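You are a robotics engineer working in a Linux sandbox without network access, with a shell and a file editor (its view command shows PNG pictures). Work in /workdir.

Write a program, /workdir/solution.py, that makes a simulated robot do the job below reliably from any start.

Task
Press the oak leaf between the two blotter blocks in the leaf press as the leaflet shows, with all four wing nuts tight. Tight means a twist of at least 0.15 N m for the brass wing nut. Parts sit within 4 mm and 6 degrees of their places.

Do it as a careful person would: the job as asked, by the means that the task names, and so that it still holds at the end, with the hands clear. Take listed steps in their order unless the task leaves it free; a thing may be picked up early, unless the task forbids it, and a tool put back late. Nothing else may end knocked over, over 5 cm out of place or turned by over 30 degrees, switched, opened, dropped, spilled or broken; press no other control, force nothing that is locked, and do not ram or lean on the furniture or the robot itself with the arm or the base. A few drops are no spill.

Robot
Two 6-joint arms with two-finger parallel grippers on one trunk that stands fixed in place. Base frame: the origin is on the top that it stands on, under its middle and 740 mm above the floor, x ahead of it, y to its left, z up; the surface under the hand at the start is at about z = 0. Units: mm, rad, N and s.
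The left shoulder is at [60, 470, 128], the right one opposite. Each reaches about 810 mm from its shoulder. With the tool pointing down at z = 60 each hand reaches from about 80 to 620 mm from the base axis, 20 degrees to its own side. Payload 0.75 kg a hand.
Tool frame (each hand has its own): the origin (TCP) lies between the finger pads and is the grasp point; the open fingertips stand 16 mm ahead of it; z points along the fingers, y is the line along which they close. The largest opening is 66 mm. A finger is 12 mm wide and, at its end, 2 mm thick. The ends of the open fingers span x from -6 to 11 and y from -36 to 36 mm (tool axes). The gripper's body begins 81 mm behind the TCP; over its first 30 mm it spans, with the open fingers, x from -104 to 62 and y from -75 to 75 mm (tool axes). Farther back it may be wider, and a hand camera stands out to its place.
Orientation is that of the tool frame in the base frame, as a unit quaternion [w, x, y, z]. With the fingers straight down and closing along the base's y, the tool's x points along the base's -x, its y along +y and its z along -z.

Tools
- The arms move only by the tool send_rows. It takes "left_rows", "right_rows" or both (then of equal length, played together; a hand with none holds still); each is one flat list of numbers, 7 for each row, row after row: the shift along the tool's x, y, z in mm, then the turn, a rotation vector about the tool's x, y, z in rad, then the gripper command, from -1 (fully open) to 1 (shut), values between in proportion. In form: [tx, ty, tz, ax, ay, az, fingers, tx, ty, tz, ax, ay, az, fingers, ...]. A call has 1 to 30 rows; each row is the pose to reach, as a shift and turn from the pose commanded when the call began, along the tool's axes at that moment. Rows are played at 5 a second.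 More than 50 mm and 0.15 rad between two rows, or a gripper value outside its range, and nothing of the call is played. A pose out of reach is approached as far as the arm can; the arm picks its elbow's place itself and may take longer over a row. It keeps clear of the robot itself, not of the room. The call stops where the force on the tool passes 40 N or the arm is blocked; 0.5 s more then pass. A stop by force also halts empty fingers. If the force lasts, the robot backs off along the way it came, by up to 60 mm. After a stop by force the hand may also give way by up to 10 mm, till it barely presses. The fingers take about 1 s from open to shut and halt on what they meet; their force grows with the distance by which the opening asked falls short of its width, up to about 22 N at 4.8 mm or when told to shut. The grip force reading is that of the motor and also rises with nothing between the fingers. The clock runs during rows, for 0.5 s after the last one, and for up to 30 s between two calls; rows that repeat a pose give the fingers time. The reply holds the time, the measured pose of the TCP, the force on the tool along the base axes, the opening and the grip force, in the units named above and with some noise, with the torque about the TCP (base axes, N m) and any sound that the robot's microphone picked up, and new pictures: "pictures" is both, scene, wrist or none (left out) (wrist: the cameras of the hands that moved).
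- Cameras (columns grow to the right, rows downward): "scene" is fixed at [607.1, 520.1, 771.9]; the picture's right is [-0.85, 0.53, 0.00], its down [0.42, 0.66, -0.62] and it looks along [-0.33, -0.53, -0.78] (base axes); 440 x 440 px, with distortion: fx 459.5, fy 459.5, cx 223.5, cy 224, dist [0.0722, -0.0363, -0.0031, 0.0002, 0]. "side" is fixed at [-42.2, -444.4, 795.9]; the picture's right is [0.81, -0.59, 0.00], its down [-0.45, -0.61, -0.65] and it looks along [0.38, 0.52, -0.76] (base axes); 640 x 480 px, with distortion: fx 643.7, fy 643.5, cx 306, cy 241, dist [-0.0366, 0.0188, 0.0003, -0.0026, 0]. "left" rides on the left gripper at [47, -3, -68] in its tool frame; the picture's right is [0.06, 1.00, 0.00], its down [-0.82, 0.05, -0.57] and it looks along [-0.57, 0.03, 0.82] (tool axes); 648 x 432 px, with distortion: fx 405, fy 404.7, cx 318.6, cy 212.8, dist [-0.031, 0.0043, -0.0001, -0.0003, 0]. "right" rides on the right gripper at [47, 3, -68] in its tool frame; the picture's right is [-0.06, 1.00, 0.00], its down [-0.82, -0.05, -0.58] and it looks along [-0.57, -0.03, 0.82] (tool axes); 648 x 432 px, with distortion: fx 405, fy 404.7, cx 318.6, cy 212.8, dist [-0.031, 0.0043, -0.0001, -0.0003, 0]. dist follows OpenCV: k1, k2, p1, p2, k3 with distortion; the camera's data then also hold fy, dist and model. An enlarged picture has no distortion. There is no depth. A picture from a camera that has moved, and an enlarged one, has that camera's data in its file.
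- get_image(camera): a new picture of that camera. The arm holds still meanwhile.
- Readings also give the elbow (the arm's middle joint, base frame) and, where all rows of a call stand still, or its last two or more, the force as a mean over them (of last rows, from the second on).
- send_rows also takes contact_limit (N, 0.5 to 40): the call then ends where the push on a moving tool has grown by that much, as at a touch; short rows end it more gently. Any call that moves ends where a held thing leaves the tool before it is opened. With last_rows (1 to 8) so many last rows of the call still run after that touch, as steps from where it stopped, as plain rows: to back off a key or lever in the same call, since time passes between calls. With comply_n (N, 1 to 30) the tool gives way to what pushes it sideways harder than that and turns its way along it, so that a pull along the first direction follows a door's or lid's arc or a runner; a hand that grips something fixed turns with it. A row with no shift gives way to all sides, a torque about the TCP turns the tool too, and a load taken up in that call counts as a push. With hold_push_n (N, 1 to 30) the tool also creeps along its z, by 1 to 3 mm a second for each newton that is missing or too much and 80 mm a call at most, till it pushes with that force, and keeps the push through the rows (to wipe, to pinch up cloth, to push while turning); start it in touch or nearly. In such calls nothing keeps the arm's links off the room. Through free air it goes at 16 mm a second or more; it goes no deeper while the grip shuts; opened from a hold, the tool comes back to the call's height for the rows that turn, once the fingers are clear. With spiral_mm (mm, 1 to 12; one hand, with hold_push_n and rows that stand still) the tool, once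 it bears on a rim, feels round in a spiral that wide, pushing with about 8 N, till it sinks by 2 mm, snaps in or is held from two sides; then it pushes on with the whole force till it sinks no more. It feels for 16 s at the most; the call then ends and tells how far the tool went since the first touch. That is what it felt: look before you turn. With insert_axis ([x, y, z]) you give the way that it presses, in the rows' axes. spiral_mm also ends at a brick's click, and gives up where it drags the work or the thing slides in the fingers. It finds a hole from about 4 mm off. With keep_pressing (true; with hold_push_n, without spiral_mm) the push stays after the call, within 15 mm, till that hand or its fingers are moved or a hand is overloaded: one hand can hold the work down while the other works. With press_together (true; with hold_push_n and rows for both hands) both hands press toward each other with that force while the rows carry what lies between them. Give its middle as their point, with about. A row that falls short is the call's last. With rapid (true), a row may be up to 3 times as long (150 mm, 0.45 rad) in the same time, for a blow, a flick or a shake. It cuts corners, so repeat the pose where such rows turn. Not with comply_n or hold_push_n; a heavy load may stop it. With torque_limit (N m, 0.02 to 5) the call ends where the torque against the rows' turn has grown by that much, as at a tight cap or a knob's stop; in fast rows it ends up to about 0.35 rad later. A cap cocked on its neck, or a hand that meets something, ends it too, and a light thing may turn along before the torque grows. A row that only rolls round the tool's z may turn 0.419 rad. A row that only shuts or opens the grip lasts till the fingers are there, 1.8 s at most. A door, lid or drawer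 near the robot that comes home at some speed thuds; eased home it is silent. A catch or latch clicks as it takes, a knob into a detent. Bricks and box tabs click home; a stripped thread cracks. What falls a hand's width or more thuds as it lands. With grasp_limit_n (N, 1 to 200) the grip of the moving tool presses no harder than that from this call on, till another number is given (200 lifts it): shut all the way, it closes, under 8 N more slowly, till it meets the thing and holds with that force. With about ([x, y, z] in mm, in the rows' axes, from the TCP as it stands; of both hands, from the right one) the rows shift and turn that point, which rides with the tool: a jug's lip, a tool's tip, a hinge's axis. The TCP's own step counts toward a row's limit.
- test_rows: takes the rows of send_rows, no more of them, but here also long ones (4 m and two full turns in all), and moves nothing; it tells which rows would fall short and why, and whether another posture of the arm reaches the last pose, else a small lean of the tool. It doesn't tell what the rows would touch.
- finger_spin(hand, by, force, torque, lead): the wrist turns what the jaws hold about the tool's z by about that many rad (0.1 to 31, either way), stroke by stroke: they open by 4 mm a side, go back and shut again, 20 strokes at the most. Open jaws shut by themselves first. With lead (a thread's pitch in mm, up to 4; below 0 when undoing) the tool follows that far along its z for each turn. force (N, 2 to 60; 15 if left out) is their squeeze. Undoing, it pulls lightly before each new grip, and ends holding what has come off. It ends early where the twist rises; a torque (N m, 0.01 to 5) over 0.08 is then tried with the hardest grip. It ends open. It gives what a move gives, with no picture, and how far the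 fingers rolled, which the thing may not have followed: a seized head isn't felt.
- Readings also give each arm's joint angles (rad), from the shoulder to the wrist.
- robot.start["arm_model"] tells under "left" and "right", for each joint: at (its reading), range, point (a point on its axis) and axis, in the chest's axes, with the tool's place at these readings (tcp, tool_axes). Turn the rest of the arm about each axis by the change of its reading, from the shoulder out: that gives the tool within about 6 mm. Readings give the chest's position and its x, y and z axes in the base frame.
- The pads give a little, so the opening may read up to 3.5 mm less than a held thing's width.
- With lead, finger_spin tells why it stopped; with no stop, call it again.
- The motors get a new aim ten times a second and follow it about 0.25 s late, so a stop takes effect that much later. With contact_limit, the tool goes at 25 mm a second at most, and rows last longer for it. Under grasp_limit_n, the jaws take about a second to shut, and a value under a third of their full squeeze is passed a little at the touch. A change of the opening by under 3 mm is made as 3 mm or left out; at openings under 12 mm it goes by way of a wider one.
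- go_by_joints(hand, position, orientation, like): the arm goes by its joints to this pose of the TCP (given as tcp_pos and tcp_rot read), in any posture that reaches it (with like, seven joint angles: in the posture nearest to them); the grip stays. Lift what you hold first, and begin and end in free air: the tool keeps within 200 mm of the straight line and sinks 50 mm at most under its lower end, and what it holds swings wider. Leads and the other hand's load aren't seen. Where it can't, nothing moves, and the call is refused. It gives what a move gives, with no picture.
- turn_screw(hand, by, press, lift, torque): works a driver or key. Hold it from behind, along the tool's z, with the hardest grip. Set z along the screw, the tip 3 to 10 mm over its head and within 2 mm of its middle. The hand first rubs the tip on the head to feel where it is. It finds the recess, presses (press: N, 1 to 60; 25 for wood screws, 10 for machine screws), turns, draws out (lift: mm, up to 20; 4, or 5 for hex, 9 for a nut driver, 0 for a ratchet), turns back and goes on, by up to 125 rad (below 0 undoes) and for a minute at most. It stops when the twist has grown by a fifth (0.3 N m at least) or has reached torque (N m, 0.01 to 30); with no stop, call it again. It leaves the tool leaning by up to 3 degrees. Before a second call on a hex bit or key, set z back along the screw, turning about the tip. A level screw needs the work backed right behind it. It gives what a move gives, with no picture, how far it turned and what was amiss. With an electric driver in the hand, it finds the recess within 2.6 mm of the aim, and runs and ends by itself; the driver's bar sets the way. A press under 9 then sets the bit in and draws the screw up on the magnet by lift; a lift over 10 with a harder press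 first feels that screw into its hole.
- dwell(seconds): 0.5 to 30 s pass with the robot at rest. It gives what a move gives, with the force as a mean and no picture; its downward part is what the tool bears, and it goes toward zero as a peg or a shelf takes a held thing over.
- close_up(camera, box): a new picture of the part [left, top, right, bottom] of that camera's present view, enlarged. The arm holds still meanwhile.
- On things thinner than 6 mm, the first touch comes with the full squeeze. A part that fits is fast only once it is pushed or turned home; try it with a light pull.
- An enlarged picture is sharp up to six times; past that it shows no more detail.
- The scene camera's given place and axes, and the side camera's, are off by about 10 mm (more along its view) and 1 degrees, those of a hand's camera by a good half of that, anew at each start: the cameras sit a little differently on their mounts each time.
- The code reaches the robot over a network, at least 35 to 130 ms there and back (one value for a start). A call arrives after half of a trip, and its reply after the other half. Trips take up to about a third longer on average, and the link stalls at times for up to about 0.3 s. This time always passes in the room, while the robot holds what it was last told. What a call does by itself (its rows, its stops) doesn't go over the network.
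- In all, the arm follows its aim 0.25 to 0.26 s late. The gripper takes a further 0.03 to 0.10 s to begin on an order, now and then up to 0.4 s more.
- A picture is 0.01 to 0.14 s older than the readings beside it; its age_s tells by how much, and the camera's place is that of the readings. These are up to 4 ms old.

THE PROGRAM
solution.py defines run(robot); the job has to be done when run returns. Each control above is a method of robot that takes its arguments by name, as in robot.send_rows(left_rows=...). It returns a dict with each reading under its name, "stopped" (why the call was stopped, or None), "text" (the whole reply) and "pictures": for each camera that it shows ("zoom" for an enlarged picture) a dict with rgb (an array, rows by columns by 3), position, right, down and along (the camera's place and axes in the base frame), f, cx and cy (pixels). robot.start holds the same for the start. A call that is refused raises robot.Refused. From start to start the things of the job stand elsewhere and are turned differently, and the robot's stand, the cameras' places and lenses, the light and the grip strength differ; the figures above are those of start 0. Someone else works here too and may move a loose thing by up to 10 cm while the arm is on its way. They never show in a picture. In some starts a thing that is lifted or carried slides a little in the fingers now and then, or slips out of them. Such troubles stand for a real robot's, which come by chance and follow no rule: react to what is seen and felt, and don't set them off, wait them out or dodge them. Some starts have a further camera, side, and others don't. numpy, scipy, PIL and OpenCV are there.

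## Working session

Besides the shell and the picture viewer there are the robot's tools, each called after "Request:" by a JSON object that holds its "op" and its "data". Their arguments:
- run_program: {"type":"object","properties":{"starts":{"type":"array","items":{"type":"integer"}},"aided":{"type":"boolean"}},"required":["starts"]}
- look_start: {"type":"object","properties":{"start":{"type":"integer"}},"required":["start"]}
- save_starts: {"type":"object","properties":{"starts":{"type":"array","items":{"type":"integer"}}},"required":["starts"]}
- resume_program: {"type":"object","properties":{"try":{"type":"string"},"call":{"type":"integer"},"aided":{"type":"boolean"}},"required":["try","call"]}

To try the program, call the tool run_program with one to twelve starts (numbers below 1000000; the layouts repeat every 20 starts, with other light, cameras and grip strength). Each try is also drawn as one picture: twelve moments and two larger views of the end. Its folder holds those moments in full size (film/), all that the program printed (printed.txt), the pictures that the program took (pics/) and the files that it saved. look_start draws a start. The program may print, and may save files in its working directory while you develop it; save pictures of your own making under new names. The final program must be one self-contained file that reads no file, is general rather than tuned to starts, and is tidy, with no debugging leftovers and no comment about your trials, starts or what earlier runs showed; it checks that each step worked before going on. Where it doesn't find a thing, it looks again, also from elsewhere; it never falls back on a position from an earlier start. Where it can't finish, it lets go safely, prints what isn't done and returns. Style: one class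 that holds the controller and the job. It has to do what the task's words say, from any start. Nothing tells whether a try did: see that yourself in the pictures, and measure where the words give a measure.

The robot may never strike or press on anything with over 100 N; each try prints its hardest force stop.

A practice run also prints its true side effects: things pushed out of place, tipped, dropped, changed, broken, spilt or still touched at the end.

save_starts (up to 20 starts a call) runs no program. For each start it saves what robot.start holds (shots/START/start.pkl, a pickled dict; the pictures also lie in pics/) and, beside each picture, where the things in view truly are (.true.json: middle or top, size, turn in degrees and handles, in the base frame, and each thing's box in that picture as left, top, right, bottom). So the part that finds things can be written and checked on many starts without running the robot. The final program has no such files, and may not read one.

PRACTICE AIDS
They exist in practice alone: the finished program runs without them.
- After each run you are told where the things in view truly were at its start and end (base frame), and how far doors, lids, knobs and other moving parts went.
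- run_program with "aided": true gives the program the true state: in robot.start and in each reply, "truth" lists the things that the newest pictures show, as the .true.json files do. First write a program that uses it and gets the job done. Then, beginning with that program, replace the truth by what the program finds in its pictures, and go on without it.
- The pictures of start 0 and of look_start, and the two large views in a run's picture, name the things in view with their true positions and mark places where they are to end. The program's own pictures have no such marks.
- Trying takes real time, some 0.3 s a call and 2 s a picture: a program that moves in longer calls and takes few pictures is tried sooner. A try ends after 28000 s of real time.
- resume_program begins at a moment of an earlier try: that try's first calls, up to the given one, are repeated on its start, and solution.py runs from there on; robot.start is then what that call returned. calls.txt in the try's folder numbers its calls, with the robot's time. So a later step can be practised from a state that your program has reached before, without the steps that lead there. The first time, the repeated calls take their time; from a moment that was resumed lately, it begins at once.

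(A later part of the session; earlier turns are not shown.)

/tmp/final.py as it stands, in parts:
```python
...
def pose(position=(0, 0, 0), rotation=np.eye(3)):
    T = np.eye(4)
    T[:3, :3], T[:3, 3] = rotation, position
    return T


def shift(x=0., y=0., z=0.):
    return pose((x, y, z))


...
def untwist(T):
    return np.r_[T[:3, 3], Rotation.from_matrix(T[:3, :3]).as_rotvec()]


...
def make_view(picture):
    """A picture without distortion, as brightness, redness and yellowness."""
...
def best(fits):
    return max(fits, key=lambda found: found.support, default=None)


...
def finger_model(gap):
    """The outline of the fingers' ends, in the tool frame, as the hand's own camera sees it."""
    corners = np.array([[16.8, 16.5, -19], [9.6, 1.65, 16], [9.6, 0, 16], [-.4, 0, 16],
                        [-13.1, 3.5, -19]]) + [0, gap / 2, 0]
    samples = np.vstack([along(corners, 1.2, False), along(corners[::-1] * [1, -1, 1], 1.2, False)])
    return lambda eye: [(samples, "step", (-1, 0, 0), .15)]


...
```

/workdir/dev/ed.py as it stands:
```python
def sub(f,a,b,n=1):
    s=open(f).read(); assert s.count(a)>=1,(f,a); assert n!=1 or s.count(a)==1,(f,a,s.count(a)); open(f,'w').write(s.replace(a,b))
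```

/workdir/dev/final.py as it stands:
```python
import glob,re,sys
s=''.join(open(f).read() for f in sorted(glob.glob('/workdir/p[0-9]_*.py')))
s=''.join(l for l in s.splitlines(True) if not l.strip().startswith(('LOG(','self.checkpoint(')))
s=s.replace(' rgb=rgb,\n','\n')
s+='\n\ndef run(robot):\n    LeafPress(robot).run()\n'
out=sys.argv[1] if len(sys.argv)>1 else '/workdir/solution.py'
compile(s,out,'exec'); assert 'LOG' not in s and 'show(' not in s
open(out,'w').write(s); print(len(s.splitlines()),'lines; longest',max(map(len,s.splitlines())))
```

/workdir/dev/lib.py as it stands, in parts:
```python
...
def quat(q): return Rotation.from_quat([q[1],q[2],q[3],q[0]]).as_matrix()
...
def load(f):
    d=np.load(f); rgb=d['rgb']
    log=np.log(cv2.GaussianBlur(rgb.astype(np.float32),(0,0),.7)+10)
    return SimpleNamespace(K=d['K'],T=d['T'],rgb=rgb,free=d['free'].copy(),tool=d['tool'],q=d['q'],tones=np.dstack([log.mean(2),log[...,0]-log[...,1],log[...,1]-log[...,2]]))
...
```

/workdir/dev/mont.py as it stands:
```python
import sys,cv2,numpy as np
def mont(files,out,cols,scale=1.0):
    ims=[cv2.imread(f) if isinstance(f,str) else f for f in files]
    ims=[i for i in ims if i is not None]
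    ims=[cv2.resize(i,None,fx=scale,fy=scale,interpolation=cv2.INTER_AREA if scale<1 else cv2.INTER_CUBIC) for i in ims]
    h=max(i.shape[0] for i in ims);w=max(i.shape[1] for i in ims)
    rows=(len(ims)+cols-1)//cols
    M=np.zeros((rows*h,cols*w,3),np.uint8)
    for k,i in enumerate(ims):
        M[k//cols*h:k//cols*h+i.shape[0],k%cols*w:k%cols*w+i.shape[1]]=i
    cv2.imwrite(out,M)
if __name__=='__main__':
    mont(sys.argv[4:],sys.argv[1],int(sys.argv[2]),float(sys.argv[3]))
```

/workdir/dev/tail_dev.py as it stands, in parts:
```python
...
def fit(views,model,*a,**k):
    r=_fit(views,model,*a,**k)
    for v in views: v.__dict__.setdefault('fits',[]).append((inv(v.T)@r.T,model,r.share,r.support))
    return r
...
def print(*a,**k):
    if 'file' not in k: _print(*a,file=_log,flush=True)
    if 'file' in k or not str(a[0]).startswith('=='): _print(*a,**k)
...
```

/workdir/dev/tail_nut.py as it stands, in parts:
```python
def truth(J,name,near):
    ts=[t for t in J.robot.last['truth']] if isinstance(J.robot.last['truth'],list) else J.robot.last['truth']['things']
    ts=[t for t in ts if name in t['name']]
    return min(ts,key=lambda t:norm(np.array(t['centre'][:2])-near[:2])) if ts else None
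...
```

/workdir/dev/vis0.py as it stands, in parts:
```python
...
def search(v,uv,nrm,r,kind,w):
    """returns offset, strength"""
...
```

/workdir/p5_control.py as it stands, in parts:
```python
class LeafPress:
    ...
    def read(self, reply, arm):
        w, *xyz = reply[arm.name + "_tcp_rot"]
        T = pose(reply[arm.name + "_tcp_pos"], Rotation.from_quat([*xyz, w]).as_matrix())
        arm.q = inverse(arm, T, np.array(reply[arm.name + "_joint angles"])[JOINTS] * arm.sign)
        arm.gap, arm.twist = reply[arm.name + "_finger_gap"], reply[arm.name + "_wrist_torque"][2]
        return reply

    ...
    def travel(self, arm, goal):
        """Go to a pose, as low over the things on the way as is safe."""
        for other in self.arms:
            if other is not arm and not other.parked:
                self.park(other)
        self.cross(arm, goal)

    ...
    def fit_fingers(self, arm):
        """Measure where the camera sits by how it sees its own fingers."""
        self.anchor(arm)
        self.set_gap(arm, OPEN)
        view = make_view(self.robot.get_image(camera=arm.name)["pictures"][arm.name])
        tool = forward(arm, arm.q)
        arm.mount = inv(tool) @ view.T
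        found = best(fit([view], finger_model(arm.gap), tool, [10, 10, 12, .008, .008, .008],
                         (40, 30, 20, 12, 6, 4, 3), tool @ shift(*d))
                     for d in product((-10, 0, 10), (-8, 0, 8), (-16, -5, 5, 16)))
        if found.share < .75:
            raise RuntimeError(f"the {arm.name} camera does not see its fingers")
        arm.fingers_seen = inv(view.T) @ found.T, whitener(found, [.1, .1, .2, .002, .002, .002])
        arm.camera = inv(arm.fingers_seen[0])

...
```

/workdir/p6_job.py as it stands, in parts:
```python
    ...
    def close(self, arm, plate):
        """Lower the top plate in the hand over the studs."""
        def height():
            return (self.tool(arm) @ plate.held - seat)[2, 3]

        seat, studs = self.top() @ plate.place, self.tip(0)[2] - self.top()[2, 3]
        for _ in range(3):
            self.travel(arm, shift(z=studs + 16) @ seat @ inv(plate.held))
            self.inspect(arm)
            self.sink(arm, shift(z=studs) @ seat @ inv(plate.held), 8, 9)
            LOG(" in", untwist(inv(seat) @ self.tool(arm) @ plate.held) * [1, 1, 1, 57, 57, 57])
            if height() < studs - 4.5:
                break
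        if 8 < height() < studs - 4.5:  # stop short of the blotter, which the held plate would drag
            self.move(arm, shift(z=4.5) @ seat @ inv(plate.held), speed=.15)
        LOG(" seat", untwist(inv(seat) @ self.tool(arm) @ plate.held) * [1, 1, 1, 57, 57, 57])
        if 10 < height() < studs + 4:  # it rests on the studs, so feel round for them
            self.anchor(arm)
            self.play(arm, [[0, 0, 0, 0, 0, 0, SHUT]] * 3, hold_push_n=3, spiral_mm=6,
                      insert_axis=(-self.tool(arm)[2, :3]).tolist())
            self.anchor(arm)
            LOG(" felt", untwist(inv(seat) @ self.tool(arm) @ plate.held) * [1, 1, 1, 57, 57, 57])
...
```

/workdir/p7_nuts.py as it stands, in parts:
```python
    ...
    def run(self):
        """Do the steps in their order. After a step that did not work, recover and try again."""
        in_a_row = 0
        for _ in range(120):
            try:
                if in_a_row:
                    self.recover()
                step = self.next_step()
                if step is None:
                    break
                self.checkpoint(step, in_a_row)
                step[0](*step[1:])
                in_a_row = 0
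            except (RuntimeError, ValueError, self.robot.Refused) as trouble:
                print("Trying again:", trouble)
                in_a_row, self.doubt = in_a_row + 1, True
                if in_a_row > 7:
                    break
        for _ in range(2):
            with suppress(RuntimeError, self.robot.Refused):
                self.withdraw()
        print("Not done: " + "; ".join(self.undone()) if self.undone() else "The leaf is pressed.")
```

```bash
cd /workdir && sed -n '/find_press\|add_part \[.top plate/,$p' runs/075_start203/log.txt | sed -n '1,60p' | cut -c1-150 | grep -v "nut?"; python3 - <<'E'
import json
L=[json.loads(l) for l in open('/workdir/runs/075_start203/truth.txt')]
prev=None
for n,t,k,th in L:
    s=' '.join('%s(%d %d %d t%d)'%(x[0][:2],x[1],x[2],x[3],x[5]) for x in th)
    if s!=prev and 165<n<330: print(n,k,s)
    prev=s
E
ls runs/075_start216/pics | head -14 | tr '\n' ' '
```

```text
== add_part ['top plate'] call 145 t 248 real 369 cpu 51
 find press 0.92 93 [304.06 113.51  29.02 150.98   0.  ]
  level ['0.93 231 0.016']
top plate [ 285.7  -155.26   33.74   89.63    0.  ]
 press 0.96 46 [ 1.11 -0.09 -2.16 -0.27]
 refit 0.71 77 [-1.83  3.48 -0.48 -0.3  -0.14 -0.19]
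 at [0.08 0.41 0.1 ]
 gap 31.2 31
 held top plate 0.5 [-0.35  0.16  0.01 -0.99 -0.16 -1.57] 31.2
 hover [-2.71 -0.18 -5.17  0.2  -0.15 -0.05]
 sunk [ 1.63  0.58  3.08  0.17  0.5  -0.42]
 in [ 0.31  0.33 18.03  0.38  0.48  0.28]
 held top plate 0.4 [ 1.26  1.42  0.32  2.81 -1.56 -1.71] 31.2
 hover [-4.3   2.25 -5.28  2.74 -0.15 -2.45]
 sunk [-2.9   0.06 -2.    3.11  0.07 -2.66]
 in [-1.51 -1.99 24.75 -1.17  3.87  0.68]
 held top plate 0.6 [-0.13 -0.62 -0.22 -3.33 -1.51  1.57] 31.2
 hover [-2.65 -0.4  -4.64  0.51 -0.69 -0.06]
 sunk [-0.13 -1.37 -1.85  0.67 -0.29  0.12]
 in [-1.68  0.09 23.26 -0.45  0.43 -0.4 ]
 seat [-1.68  0.09 23.26 -0.45  0.43 -0.4 ]
 felt [-2.75 -0.95  2.53 -1.39  0.57 -0.15]
 plate 0.6 [-0.93  1.74  0.31 -6.39 -0.06  1.08]
Trying again: the top plate does not lie flat on the blotter
 find press 0.38 80 [315.19 101.24  28.07 151.71   0.  ]
 find press 0.26 29 [304.24  89.41  26.08 153.02   0.  ]
 find press 0.39 72 [294.79 117.27  27.33 151.55   0.  ]
 find press 0.35 54 [279.69   1.77  25.47  89.68   0.  ]
 find press 0.35 49 [327.39 114.12  30.33 151.78   0.  ]
 find press 0.37 18 [316.37  98.    26.64 151.71   0.  ]
== add_part ['top plate'] call 216 t 366 real 522 cpu 67
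  slanted ['0.73 363']
top plate [305.58 116.03  63.83 151.96   0.  ]
== find_nuts [] call 221 t 377 real 549 cpu 83
== add_nut [] call 223 t 395 real 562 cpu 85
nut [ 401.02 -192.36   14.93 -107.77   95.83]
 pick right False False [ 388.83 -190.69   25.88  159.59  161.21] 35.8
 at [-0.45  0.32  0.37]
 gap 35.2 35.8
 held wing nut 0.88 [ 1.    0.72 -0.53  1.22  0.45 -1.62] 35.2
 stand [ 327.43   61.33   74.   -148.04    0.  ] [332.59  54.2   87.33 124.47 108.12] (array([ 0.77,  0.83,  1.22,  1.36,  1.28, -1.98]), np.float64(1
 held wing nut 0.91 [-0.1   0.33 -0.39 -0.24 -0.61  2.45] 35.2
 put [ 0.58  0.38 -2.89  0.46 -0.69  0.23]
== add_nut [] call 248 t 433 real 601 cpu 89
nut [ 327.43   61.33   74.   -148.04    0.  ]
 pick left True False [325.69  63.31  87.27   0.   180.  ] 35.8
 at [-0.52 -0.2  -0.32]
 gap 35.2 35.8
 held wing nut 0.96 [-0.16 -0.36  1.04  0.83 -0.53 -0.01] 35.2
 held wing nut 0.9 [-0.   -0.08  0.16  0.27 -0.06 -0.29] 35.2
 press 0.72 73 [-0.49  1.42  0.   -0.19]
 held wing nut 0.93 [-0.03 -0.08  0.11  0.11  0.08  0.02] 35.2
 press 0.83 77 [0.27 0.21 0.   0.05]
 stud 1 0.99 [ 0.22 -1.5  -0.07]
167 send_rows ba(298 115 40 t0) bl(298 116 34 t0) bl(298 115 44 t0) le(293 117 39 t0) pl(298 118 90 t4)
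168 send_rows ba(298 115 40 t0) bl(298 115 34 t0) bl(298 115 44 t0) le(293 117 39 t0) pl(299 117 104 t4)
170 send_rows ba(298 115 40 t0) bl(298 115 34 t0) bl(298 115 44 t0) le(293 117 39 t0) pl(297 118 98 t6)
171 send_rows ba(298 115 40 t0) bl(298 115 34 t0) bl(298 115 44 t0) le(294 117 39 t0) pl(297 119 99 t6)
173 send_rows ba(298 115 40 t0) bl(298 115 34 t0) bl(299 115 44 t0) le(294 117 39 t0) pl(297 119 99 t6)
175 send_rows ba(298 115 40 t0) bl(298 116 34 t0) bl(299 115 44 t0) le(294 117 39 t0) pl(297 119 99 t6)
176 send_rows ba(298 115 40 t0) bl(298 116 34 t0) bl(299 115 44 t0) le(294 118 39 t0) pl(297 119 99 t6)
177 send_rows ba(299 115 40 t0) bl(299 116 34 t0) bl(299 116 45 t1) le(294 118 39 t0) pl(298 119 99 t6)
178 send_rows ba(299 115 40 t0) bl(299 116 34 t0) bl(300 116 45 t1) le(294 118 39 t0) pl(298 119 99 t6)
179 send_rows ba(299 115 40 t0) bl(299 116 34 t0) bl(300 116 45 t0) le(295 118 39 t0) pl(298 119 99 t6)
181 send_rows ba(300 116 41 t0) bl(300 116 34 t0) bl(301 117 45 t1) le(295 118 39 t0) pl(300 120 95 t4)
182 send_rows ba(300 115 40 t0) bl(300 116 34 t0) bl(301 116 44 t0) le(295 118 39 t0) pl(298 117 104 t3)
184 send_rows ba(300 115 40 t0) bl(300 116 34 t0) bl(301 116 44 t0) le(295 118 39 t0) pl(297 118 97 t0)
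185 send_rows ba(300 115 40 t0) bl(300 116 34 t0) bl(301 116 44 t0) le(295 118 39 t0) pl(299 119 97 t1)
187 send_rows ba(300 116 40 t0) bl(300 116 34 t0) bl(301 117 44 t0) le(295 118 39 t0) pl(299 118 94 t0)
189 send_rows ba(300 116 40 t0) bl(300 116 33 t0) bl(302 118 45 t2) le(296 119 40 t1) pl(300 118 73 t2)
190 go_by_joints ba(300 116 40 t0) bl(300 116 33 t0) bl(302 117 45 t2) le(296 119 39 t1) pl(300 117 73 t2)
191 send_rows ba(300 116 40 t0) bl(300 116 33 t0) bl(302 117 44 t0) le(296 119 39 t0) pl(300 117 72 t0)
279 send_rows ba(300 116 40 t0) bl(300 115 33 t0) bl(302 117 44 t0) le(296 118 39 t0) pl(300 116 72 t0)
000_left.json 000_left.png 000_right.json 000_right.png 000_scene.json 000_scene.png 000_side.json 000_side.png 003_left.json 003_left.png 024_left.json 024_left.png 027_right.json 027_right.png 
```

```bash
cd /workdir && ls runs/075_start203/v1[5-9]*.jpg; grep -h "held top plate" runs/0[67]*/log.txt | awk '{print $4}' | sort -n | uniq -c | tr '\n' ' '; python3 dev/mont.py /tmp/m.png 2 1 runs/075_start216/pics/003_left.png runs/075_start216/pics/024_left.png $(ls runs/075_start203/v1[5-9]*.jpg | sed -n '4,5p') $(ls runs/075_start203/v1[5-9]*.jpg | tail -3 | head -2)
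```

```text
runs/075_start203/v150.jpg
runs/075_start203/v152.jpg
runs/075_start203/v154.jpg
runs/075_start203/v163.jpg
runs/075_start203/v169.jpg
runs/075_start203/v183.jpg
runs/075_start203/v197.jpg
      1 0.4       1 0.5       2 0.56       1 0.6       1 0.65       2 0.68       1 0.69       1 0.7       1 0.71       1 0.72       4 0.73       2 0.75       7 0.76       6 0.77       5 0.78      14 0.79       4 0.8       5 0.81       4 0.82       2 0.83       3 0.84       3 0.85       1 0.86       5 0.87       1 0.88       1 0.89 
```

View /tmp/m.png

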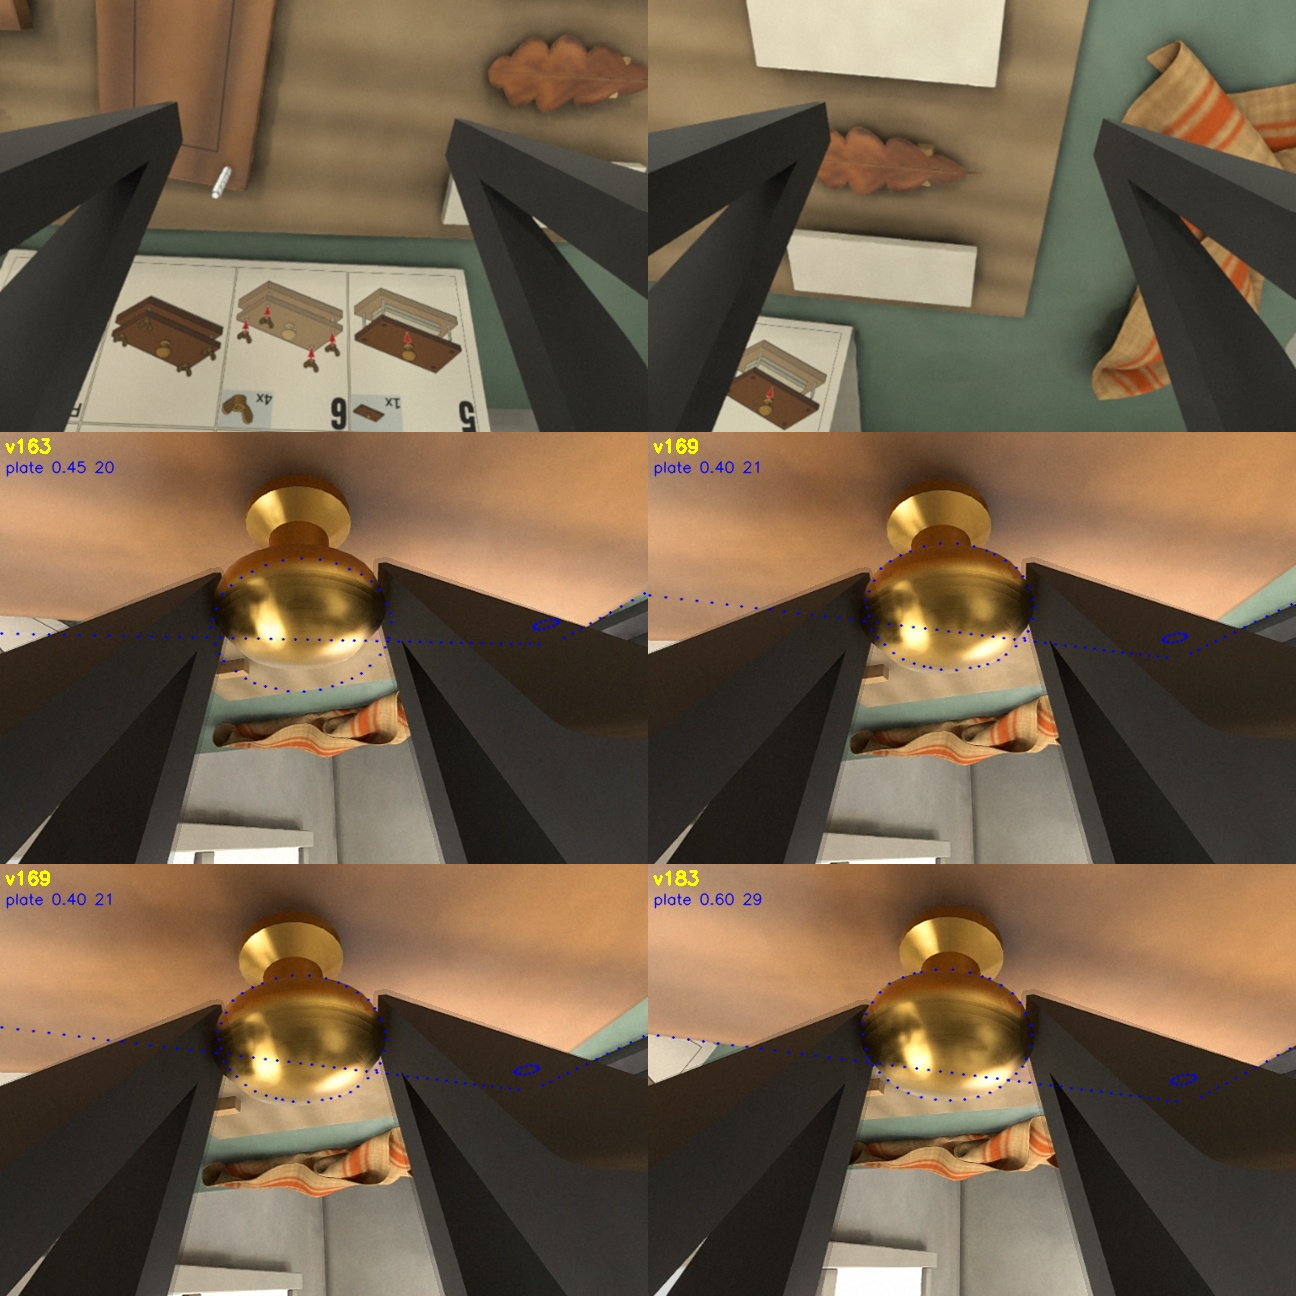

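```bash
cd /workdir && cat dev/lib.py; cat runs/075_start216/pics/003_left.json; head -30 runs/075_start216/texts.txt
```

```text
import sys,pickle,json,glob,os; sys.path.insert(0,'/workdir/dev')
from mont import mont
exec(compile(''.join(open(f).read() for f in sorted(glob.glob('/workdir/p[0-9]_*.py'))),'/workdir/solution.py','exec'))
np.set_printoptions(precision=2,suppress=True,linewidth=180)
def quat(q): return Rotation.from_quat([q[1],q[2],q[3],q[0]]).as_matrix()
def draw(v,items,info=None,scale=1):
    im=cv2.resize(v.rgb[:,:,::-1].copy(),None,fx=scale,fy=scale,interpolation=cv2.INTER_CUBIC)
    for (T,model),col in zip(items,[(255,0,0),(0,0,255),(0,160,0),(255,0,255)]*9):
      for E,*_ in model(apply(inv(T),v.T[:3,3])):
        if len(E):
            for u in project(v,apply(T,E[:,:3])).clip(-999,9999): cv2.circle(im,tuple(np.round(((u+.5)*scale-.5)*16).astype(int)),12,col,-1,cv2.LINE_AA,4)
    if info: cv2.putText(im,info,(5,20),0,.6,(0,0,255),2)
    return im
def load(f):
    d=np.load(f); rgb=d['rgb']
    log=np.log(cv2.GaussianBlur(rgb.astype(np.float32),(0,0),.7)+10)
    return SimpleNamespace(K=d['K'],T=d['T'],rgb=rgb,free=d['free'].copy(),tool=d['tool'],q=d['q'],tones=np.dstack([log.mean(2),log[...,0]-log[...,1],log[...,1]-log[...,2]]))
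class Unpick(pickle.Unpickler):
    def persistent_load(s,n): return globals()[n]
def state(f): return Unpick(open('/workdir/runs/'+f+'.pkl','rb')).load()
def show(T): return np.r_[T[:3,3],np.degrees([yaw_of(T),tilt_of(T)])]

def LOG(*a): print(*a,flush=True)

def job(f):
    J=job0(f); J.__dict__.setdefault("missed",[]); J.turned=[J.turned.get(k,0) for k in range(4)] if type(J.turned) is dict else J.turned; return J
def job0(f):
    J=LeafPress.__new__(LeafPress); J.__dict__.update(state(f)); return J
{"position": [294.9, 82.4, 294.3], "right": [-0.0548, 0.9984, 0.0144], "down": [0.8227, 0.037, 0.5672], "along": [0.5658, 0.0429, -0.8235], "f": 405.0, "cx": 318.6, "cy": 212.8, "fy": 404.7, "dist": [-0.031, 0.0043, -0.0001, -0.0003, 0], "model": "radial", "age_s": 0.041}## 1 go_by_joints {'hand': 'left', 'position': [341.4793171197789, 85.1068816073654, 235.89386690834058], 'orientation': [0.0024023504982163364, 0.002878338319212376, 0.9999818910633412, -0.004707592376988461], 'like': [0.93864, 0.4371924249945211, 0.0, 0.9289200000000001, 0.00175, 1.76505, 0.93323]} [] 
time: 0.8
left_tcp_pos: [341.6, 85.0, 224.8]
left_tcp_rot: [-0.006, 0.003, 1.0, 0.007]
left_force: [-0.2, -0.8, -1.4]
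left_wrist_torque: [0.07, 0.06, 0.0]
left_finger_gap: 66.1
left_finger_force: 0.0
left_joint angles: [0.939, 0.456, 0.0, 0.937, 0.002, 1.768, 0.934]
right_tcp_pos: [292.7, -197.6, 295.3]
right_tcp_rot: [-0.005, -0.002, 1.0, -0.004]
right_force: [0.6, 0.4, -0.5]
right_wrist_torque: [0.11, 0.0, 0.02]
right_finger_gap: 66.1
right_finger_force: 0.1
right_joint angles: [0.864, 0.031, 0.0, 1.307, 0.002, 1.817, 0.859]
## 2 send_rows {} [2] 
time: 1.8
left_tcp_pos: [341.7, 85.0, 224.9]
left_tcp_rot: [-0.006, 0.003, 1.0, 0.007]
left_force: [0.3, 0.0, -0.7]
left_mean force: [0.32, -0.81, -0.77]
left_wrist_torque: [0.03, 0.05, -0.03]
left_finger_gap: 66.1
left_finger_force: 0.0
left_joint angles: [0.939, 0.456, 0.0, 0.937, 0.002, 1.768, 0.934]
right_tcp_pos: [292.7, -197.6, 295.4]
right_tcp_rot: [-0.004, -0.002, 1.0, -0.004]
right_force: [0.5, -0.1, -0.8]
right_mean force: [0.71, 0.1, -0.28]
```

```bash
cd /workdir && cat > dev/fing.py <<'E'
import sys; sys.path.insert(0,'/workdir/dev')
from lib import *
from PIL import Image
def finger_fit(f):
    p=json.load(open(f[:-3]+'json')); p['rgb']=np.array(Image.open(f).convert('RGB')); v=make_view(p); name=f.split('_')[-1][:-4]
    t=open(os.path.dirname(f)+'/../texts.txt').read(); n=int(os.path.basename(f)[:3]); blk=t.split('## %d '%(n-1))[1]
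    import re
    g=lambda k: json.loads(re.search(name+'_'+k+r': (.*)',blk)[1])
    tool=pose(g('tcp_pos'),quat(g('tcp_rot'))); gap=g('finger_gap')
    fits=[fit([v],finger_model(gap),tool,[10,10,12,.008,.008,.008],(40,30,20,12,6,4,3),tool@shift(*d)) for d in product((-10,0,10),(-8,0,8),(-16,-5,5,16))]
    b=best(fits); other=max([x.share for x in fits if norm((x.T-b.T)[:3,3])>2.5] or [0])
    return b,other,untwist(inv(tool)@b.T),v,gap
if __name__=='__main__':
    out=[]
    for d in sorted(glob.glob('/workdir/runs/06[346]_*')+glob.glob('/workdir/runs/07[25]_*')):
        for name in('left','right'):
            f=sorted(glob.glob(d+'/pics/*_%s.png'%name))[1]
            b,o,e,_,_=finger_fit(f); out.append((round(b.share,2),round(o,2),f[14:]))
    for x in sorted(out)[:10]: print(x)
    print(len(out),np.percentile([x[0] for x in out],[10,50,90]),'rival max',sorted(x[1] for x in out)[-5:])
    for f in('003_left','024_left'):
        b,o,e,v,gap=finger_fit('/workdir/runs/075_start216/pics/%s.png'%f); print(f,b.share,o,e)
E
python3 dev/fing.py
```

```text
(np.float64(0.0), 0, '072_start148/pics/007_right.png')
(np.float64(0.0), 0, '072_start154/pics/007_right.png')
(np.float64(0.0), 0, '072_start155/pics/007_right.png')
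(np.float64(0.0), 0, '072_start156/pics/007_right.png')
(np.float64(0.0), 0, '072_start177/pics/007_right.png')
(np.float64(0.0), 0, '075_start203/pics/007_right.png')
(np.float64(0.0), 0, '075_start206/pics/007_right.png')
(np.float64(0.0), 0, '075_start213/pics/007_right.png')
(np.float64(0.72), np.float64(0.54), '075_start216/pics/003_left.png')
(np.float64(0.84), np.float64(0.53), '072_start156/pics/003_left.png')
112 [0.88 0.97 1.  ] rival max [np.float64(0.85), np.float64(0.85), np.float64(0.85), np.float64(0.86), np.float64(0.86)]
003_left 0.7212127983707121 0.536 [2.85 0.23 7.57 0.01 0.   0.  ]
024_left 0.0 0 [-0.  0.  0. -0.  0.  0.]
```

```bash
cd /workdir && python3 - <<'E'
import sys; sys.path.insert(0,'dev')
from ed import sub
sub('p5_control.py',"if found.share < .75:\n            raise RuntimeError(f\"the {arm.name} camera","if found.share < (.6 if self.doubt else .75):\n            raise RuntimeError(f\"the {arm.name} camera")
sub('p6_job.py','''        for _ in range(3):
            self.travel(arm, shift(z=studs + 16)''','''        for _ in range(2):
            self.travel(arm, shift(z=studs + 16)''')
sub('p6_job.py','''            if height() < studs - 4.5:
                break
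''','''            if height() < studs - 2.5:
                break
''')
E
grep -n "" runs/075_start205/log.txt | sed -n '/add_nut \[\] call 170/,+14p' | cut -c1-140; python3 - <<'E'
import re
t=open('/workdir/runs/075_start205/texts.txt').read()
for n in range(171,180): print(t.split('## %d '%n)[1].split('\n')[0][:100], re.search(r'right_tcp_pos.*',t.split('## %d '%n)[1])[0])
E
ls runs/075_start205/v1[67]*.jpg
```

```text
76:== add_nut [] call 170 t 332 real 467 cpu 71
77:nut [ 446.77 -252.05   16.79  -32.79   93.98]
78:Trying again: a wing nut is not where it was
79: find press 0.81 145 [309.75  54.62  30.   108.02   0.  ]
80:== find_nuts [] call 183 t 363 real 498 cpu 73
81:  nut? 0.91 0.94 [ 401.22 -196.89   12.6   -83.55   90.15]
82:  nut? 0.96 0.97 [ 384.78 -161.83   17.35   90.62    1.25]
83:  nut? 0.95 0.91 [ 386.29 -242.79   18.02   89.85    2.79]
84:  nut? 0.93 0.98 [ 455.59 -161.16   19.25   90.69    1.38]
85:== add_nut [] call 186 t 370 real 513 cpu 76
86:nut [ 401.22 -196.89   12.6   -83.55   90.15]
87:  nut? 0.93 0.93 [ 403.01 -198.34   16.12  -76.1    90.58]
88: pick right False True [ 401.91 -194.89   25.62   90.    180.  ] 21.068883962049313
89: at [ 0.29  0.31 -0.34]
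90: gap 13.0 21.068883962049313
send_rows {} [30]  right_tcp_pos: [421.0, -248.7, 114.0]
send_rows {} [20]  right_tcp_pos: [446.1, -263.7, 63.2]
send_rows {} [2]  right_tcp_pos: [446.0, -263.8, 62.9]
get_image {'camera': 'right'} []  right_tcp_pos: [445.1, -264.1, 62.7]
go_by_joints {'hand': 'right', 'position': [449.51636007314227, -262.4639225511165, 71.5985670446838 right_tcp_pos: [445.1, -264.1, 62.7]
send_rows {'grasp_limit_n': 200} [2]  right_tcp_pos: [445.2, -264.1, 62.8]
send_rows {'grasp_limit_n': 200} [2]  right_tcp_pos: [445.3, -264.1, 62.9]
send_rows {} [3]  right_tcp_pos: [441.0, -268.5, 74.8]
send_rows {} [3]  right_tcp_pos: [441.5, -268.5, 85.7]
runs/075_start205/v168.jpg
runs/075_start205/v170.jpg
runs/075_start205/v174.jpg
```

```bash
cd /workdir && mkdir -p bak/076 && cp p*_*.py bak/076/ && python3 dev/final.py && python3 dev/lint.py solution.py; cp solution.py bak/076/final.py; grep -n "open(\|imwrite\|pickle\|truth\|LOG\|rgb" solution.py
```

```text
1808 lines; longest 110
unused in leaf_model {'eye'}
unused def __init__
no doc: ['pose', 'shift', 'turn', 'untwist', 'level', 'yaw_of', 'tilt_of', 'levelled', 'wrap', 'apply', 'forward', 'project', 'sample', 'visible', 'rectangle', 'circle', 'best', 'stud_edges', 'base_model', 'blotter_model', 'leaf_model', 'plate_model', 'knob_edges', 'nut_solids', 'nut_model', 'box_points', 'make_blotter', 'make_leaf', 'make_plate', 'make_nut', 'run', 'flatten', '__init__', 'read', 'lift', 'set_gap', 'closed', 'tip', 'cross', 'park', 'base_candidates', 'over_press', 'nearest', 'farthest', 'misses', 'miss', 'cost', 'residuals', 'height']
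182:    rgb = picture["rgb"]
185:                                           rgb.shape[1::-1], cv2.CV_32FC1)
186:        rgb = cv2.remap(rgb, *maps, cv2.INTER_CUBIC, borderMode=cv2.BORDER_REPLICATE)
188:    log = np.log(cv2.GaussianBlur(rgb.astype(np.float32), (0, 0), .7) + 10)
192:        free=np.ones(rgb.shape[:2], np.uint8))
```

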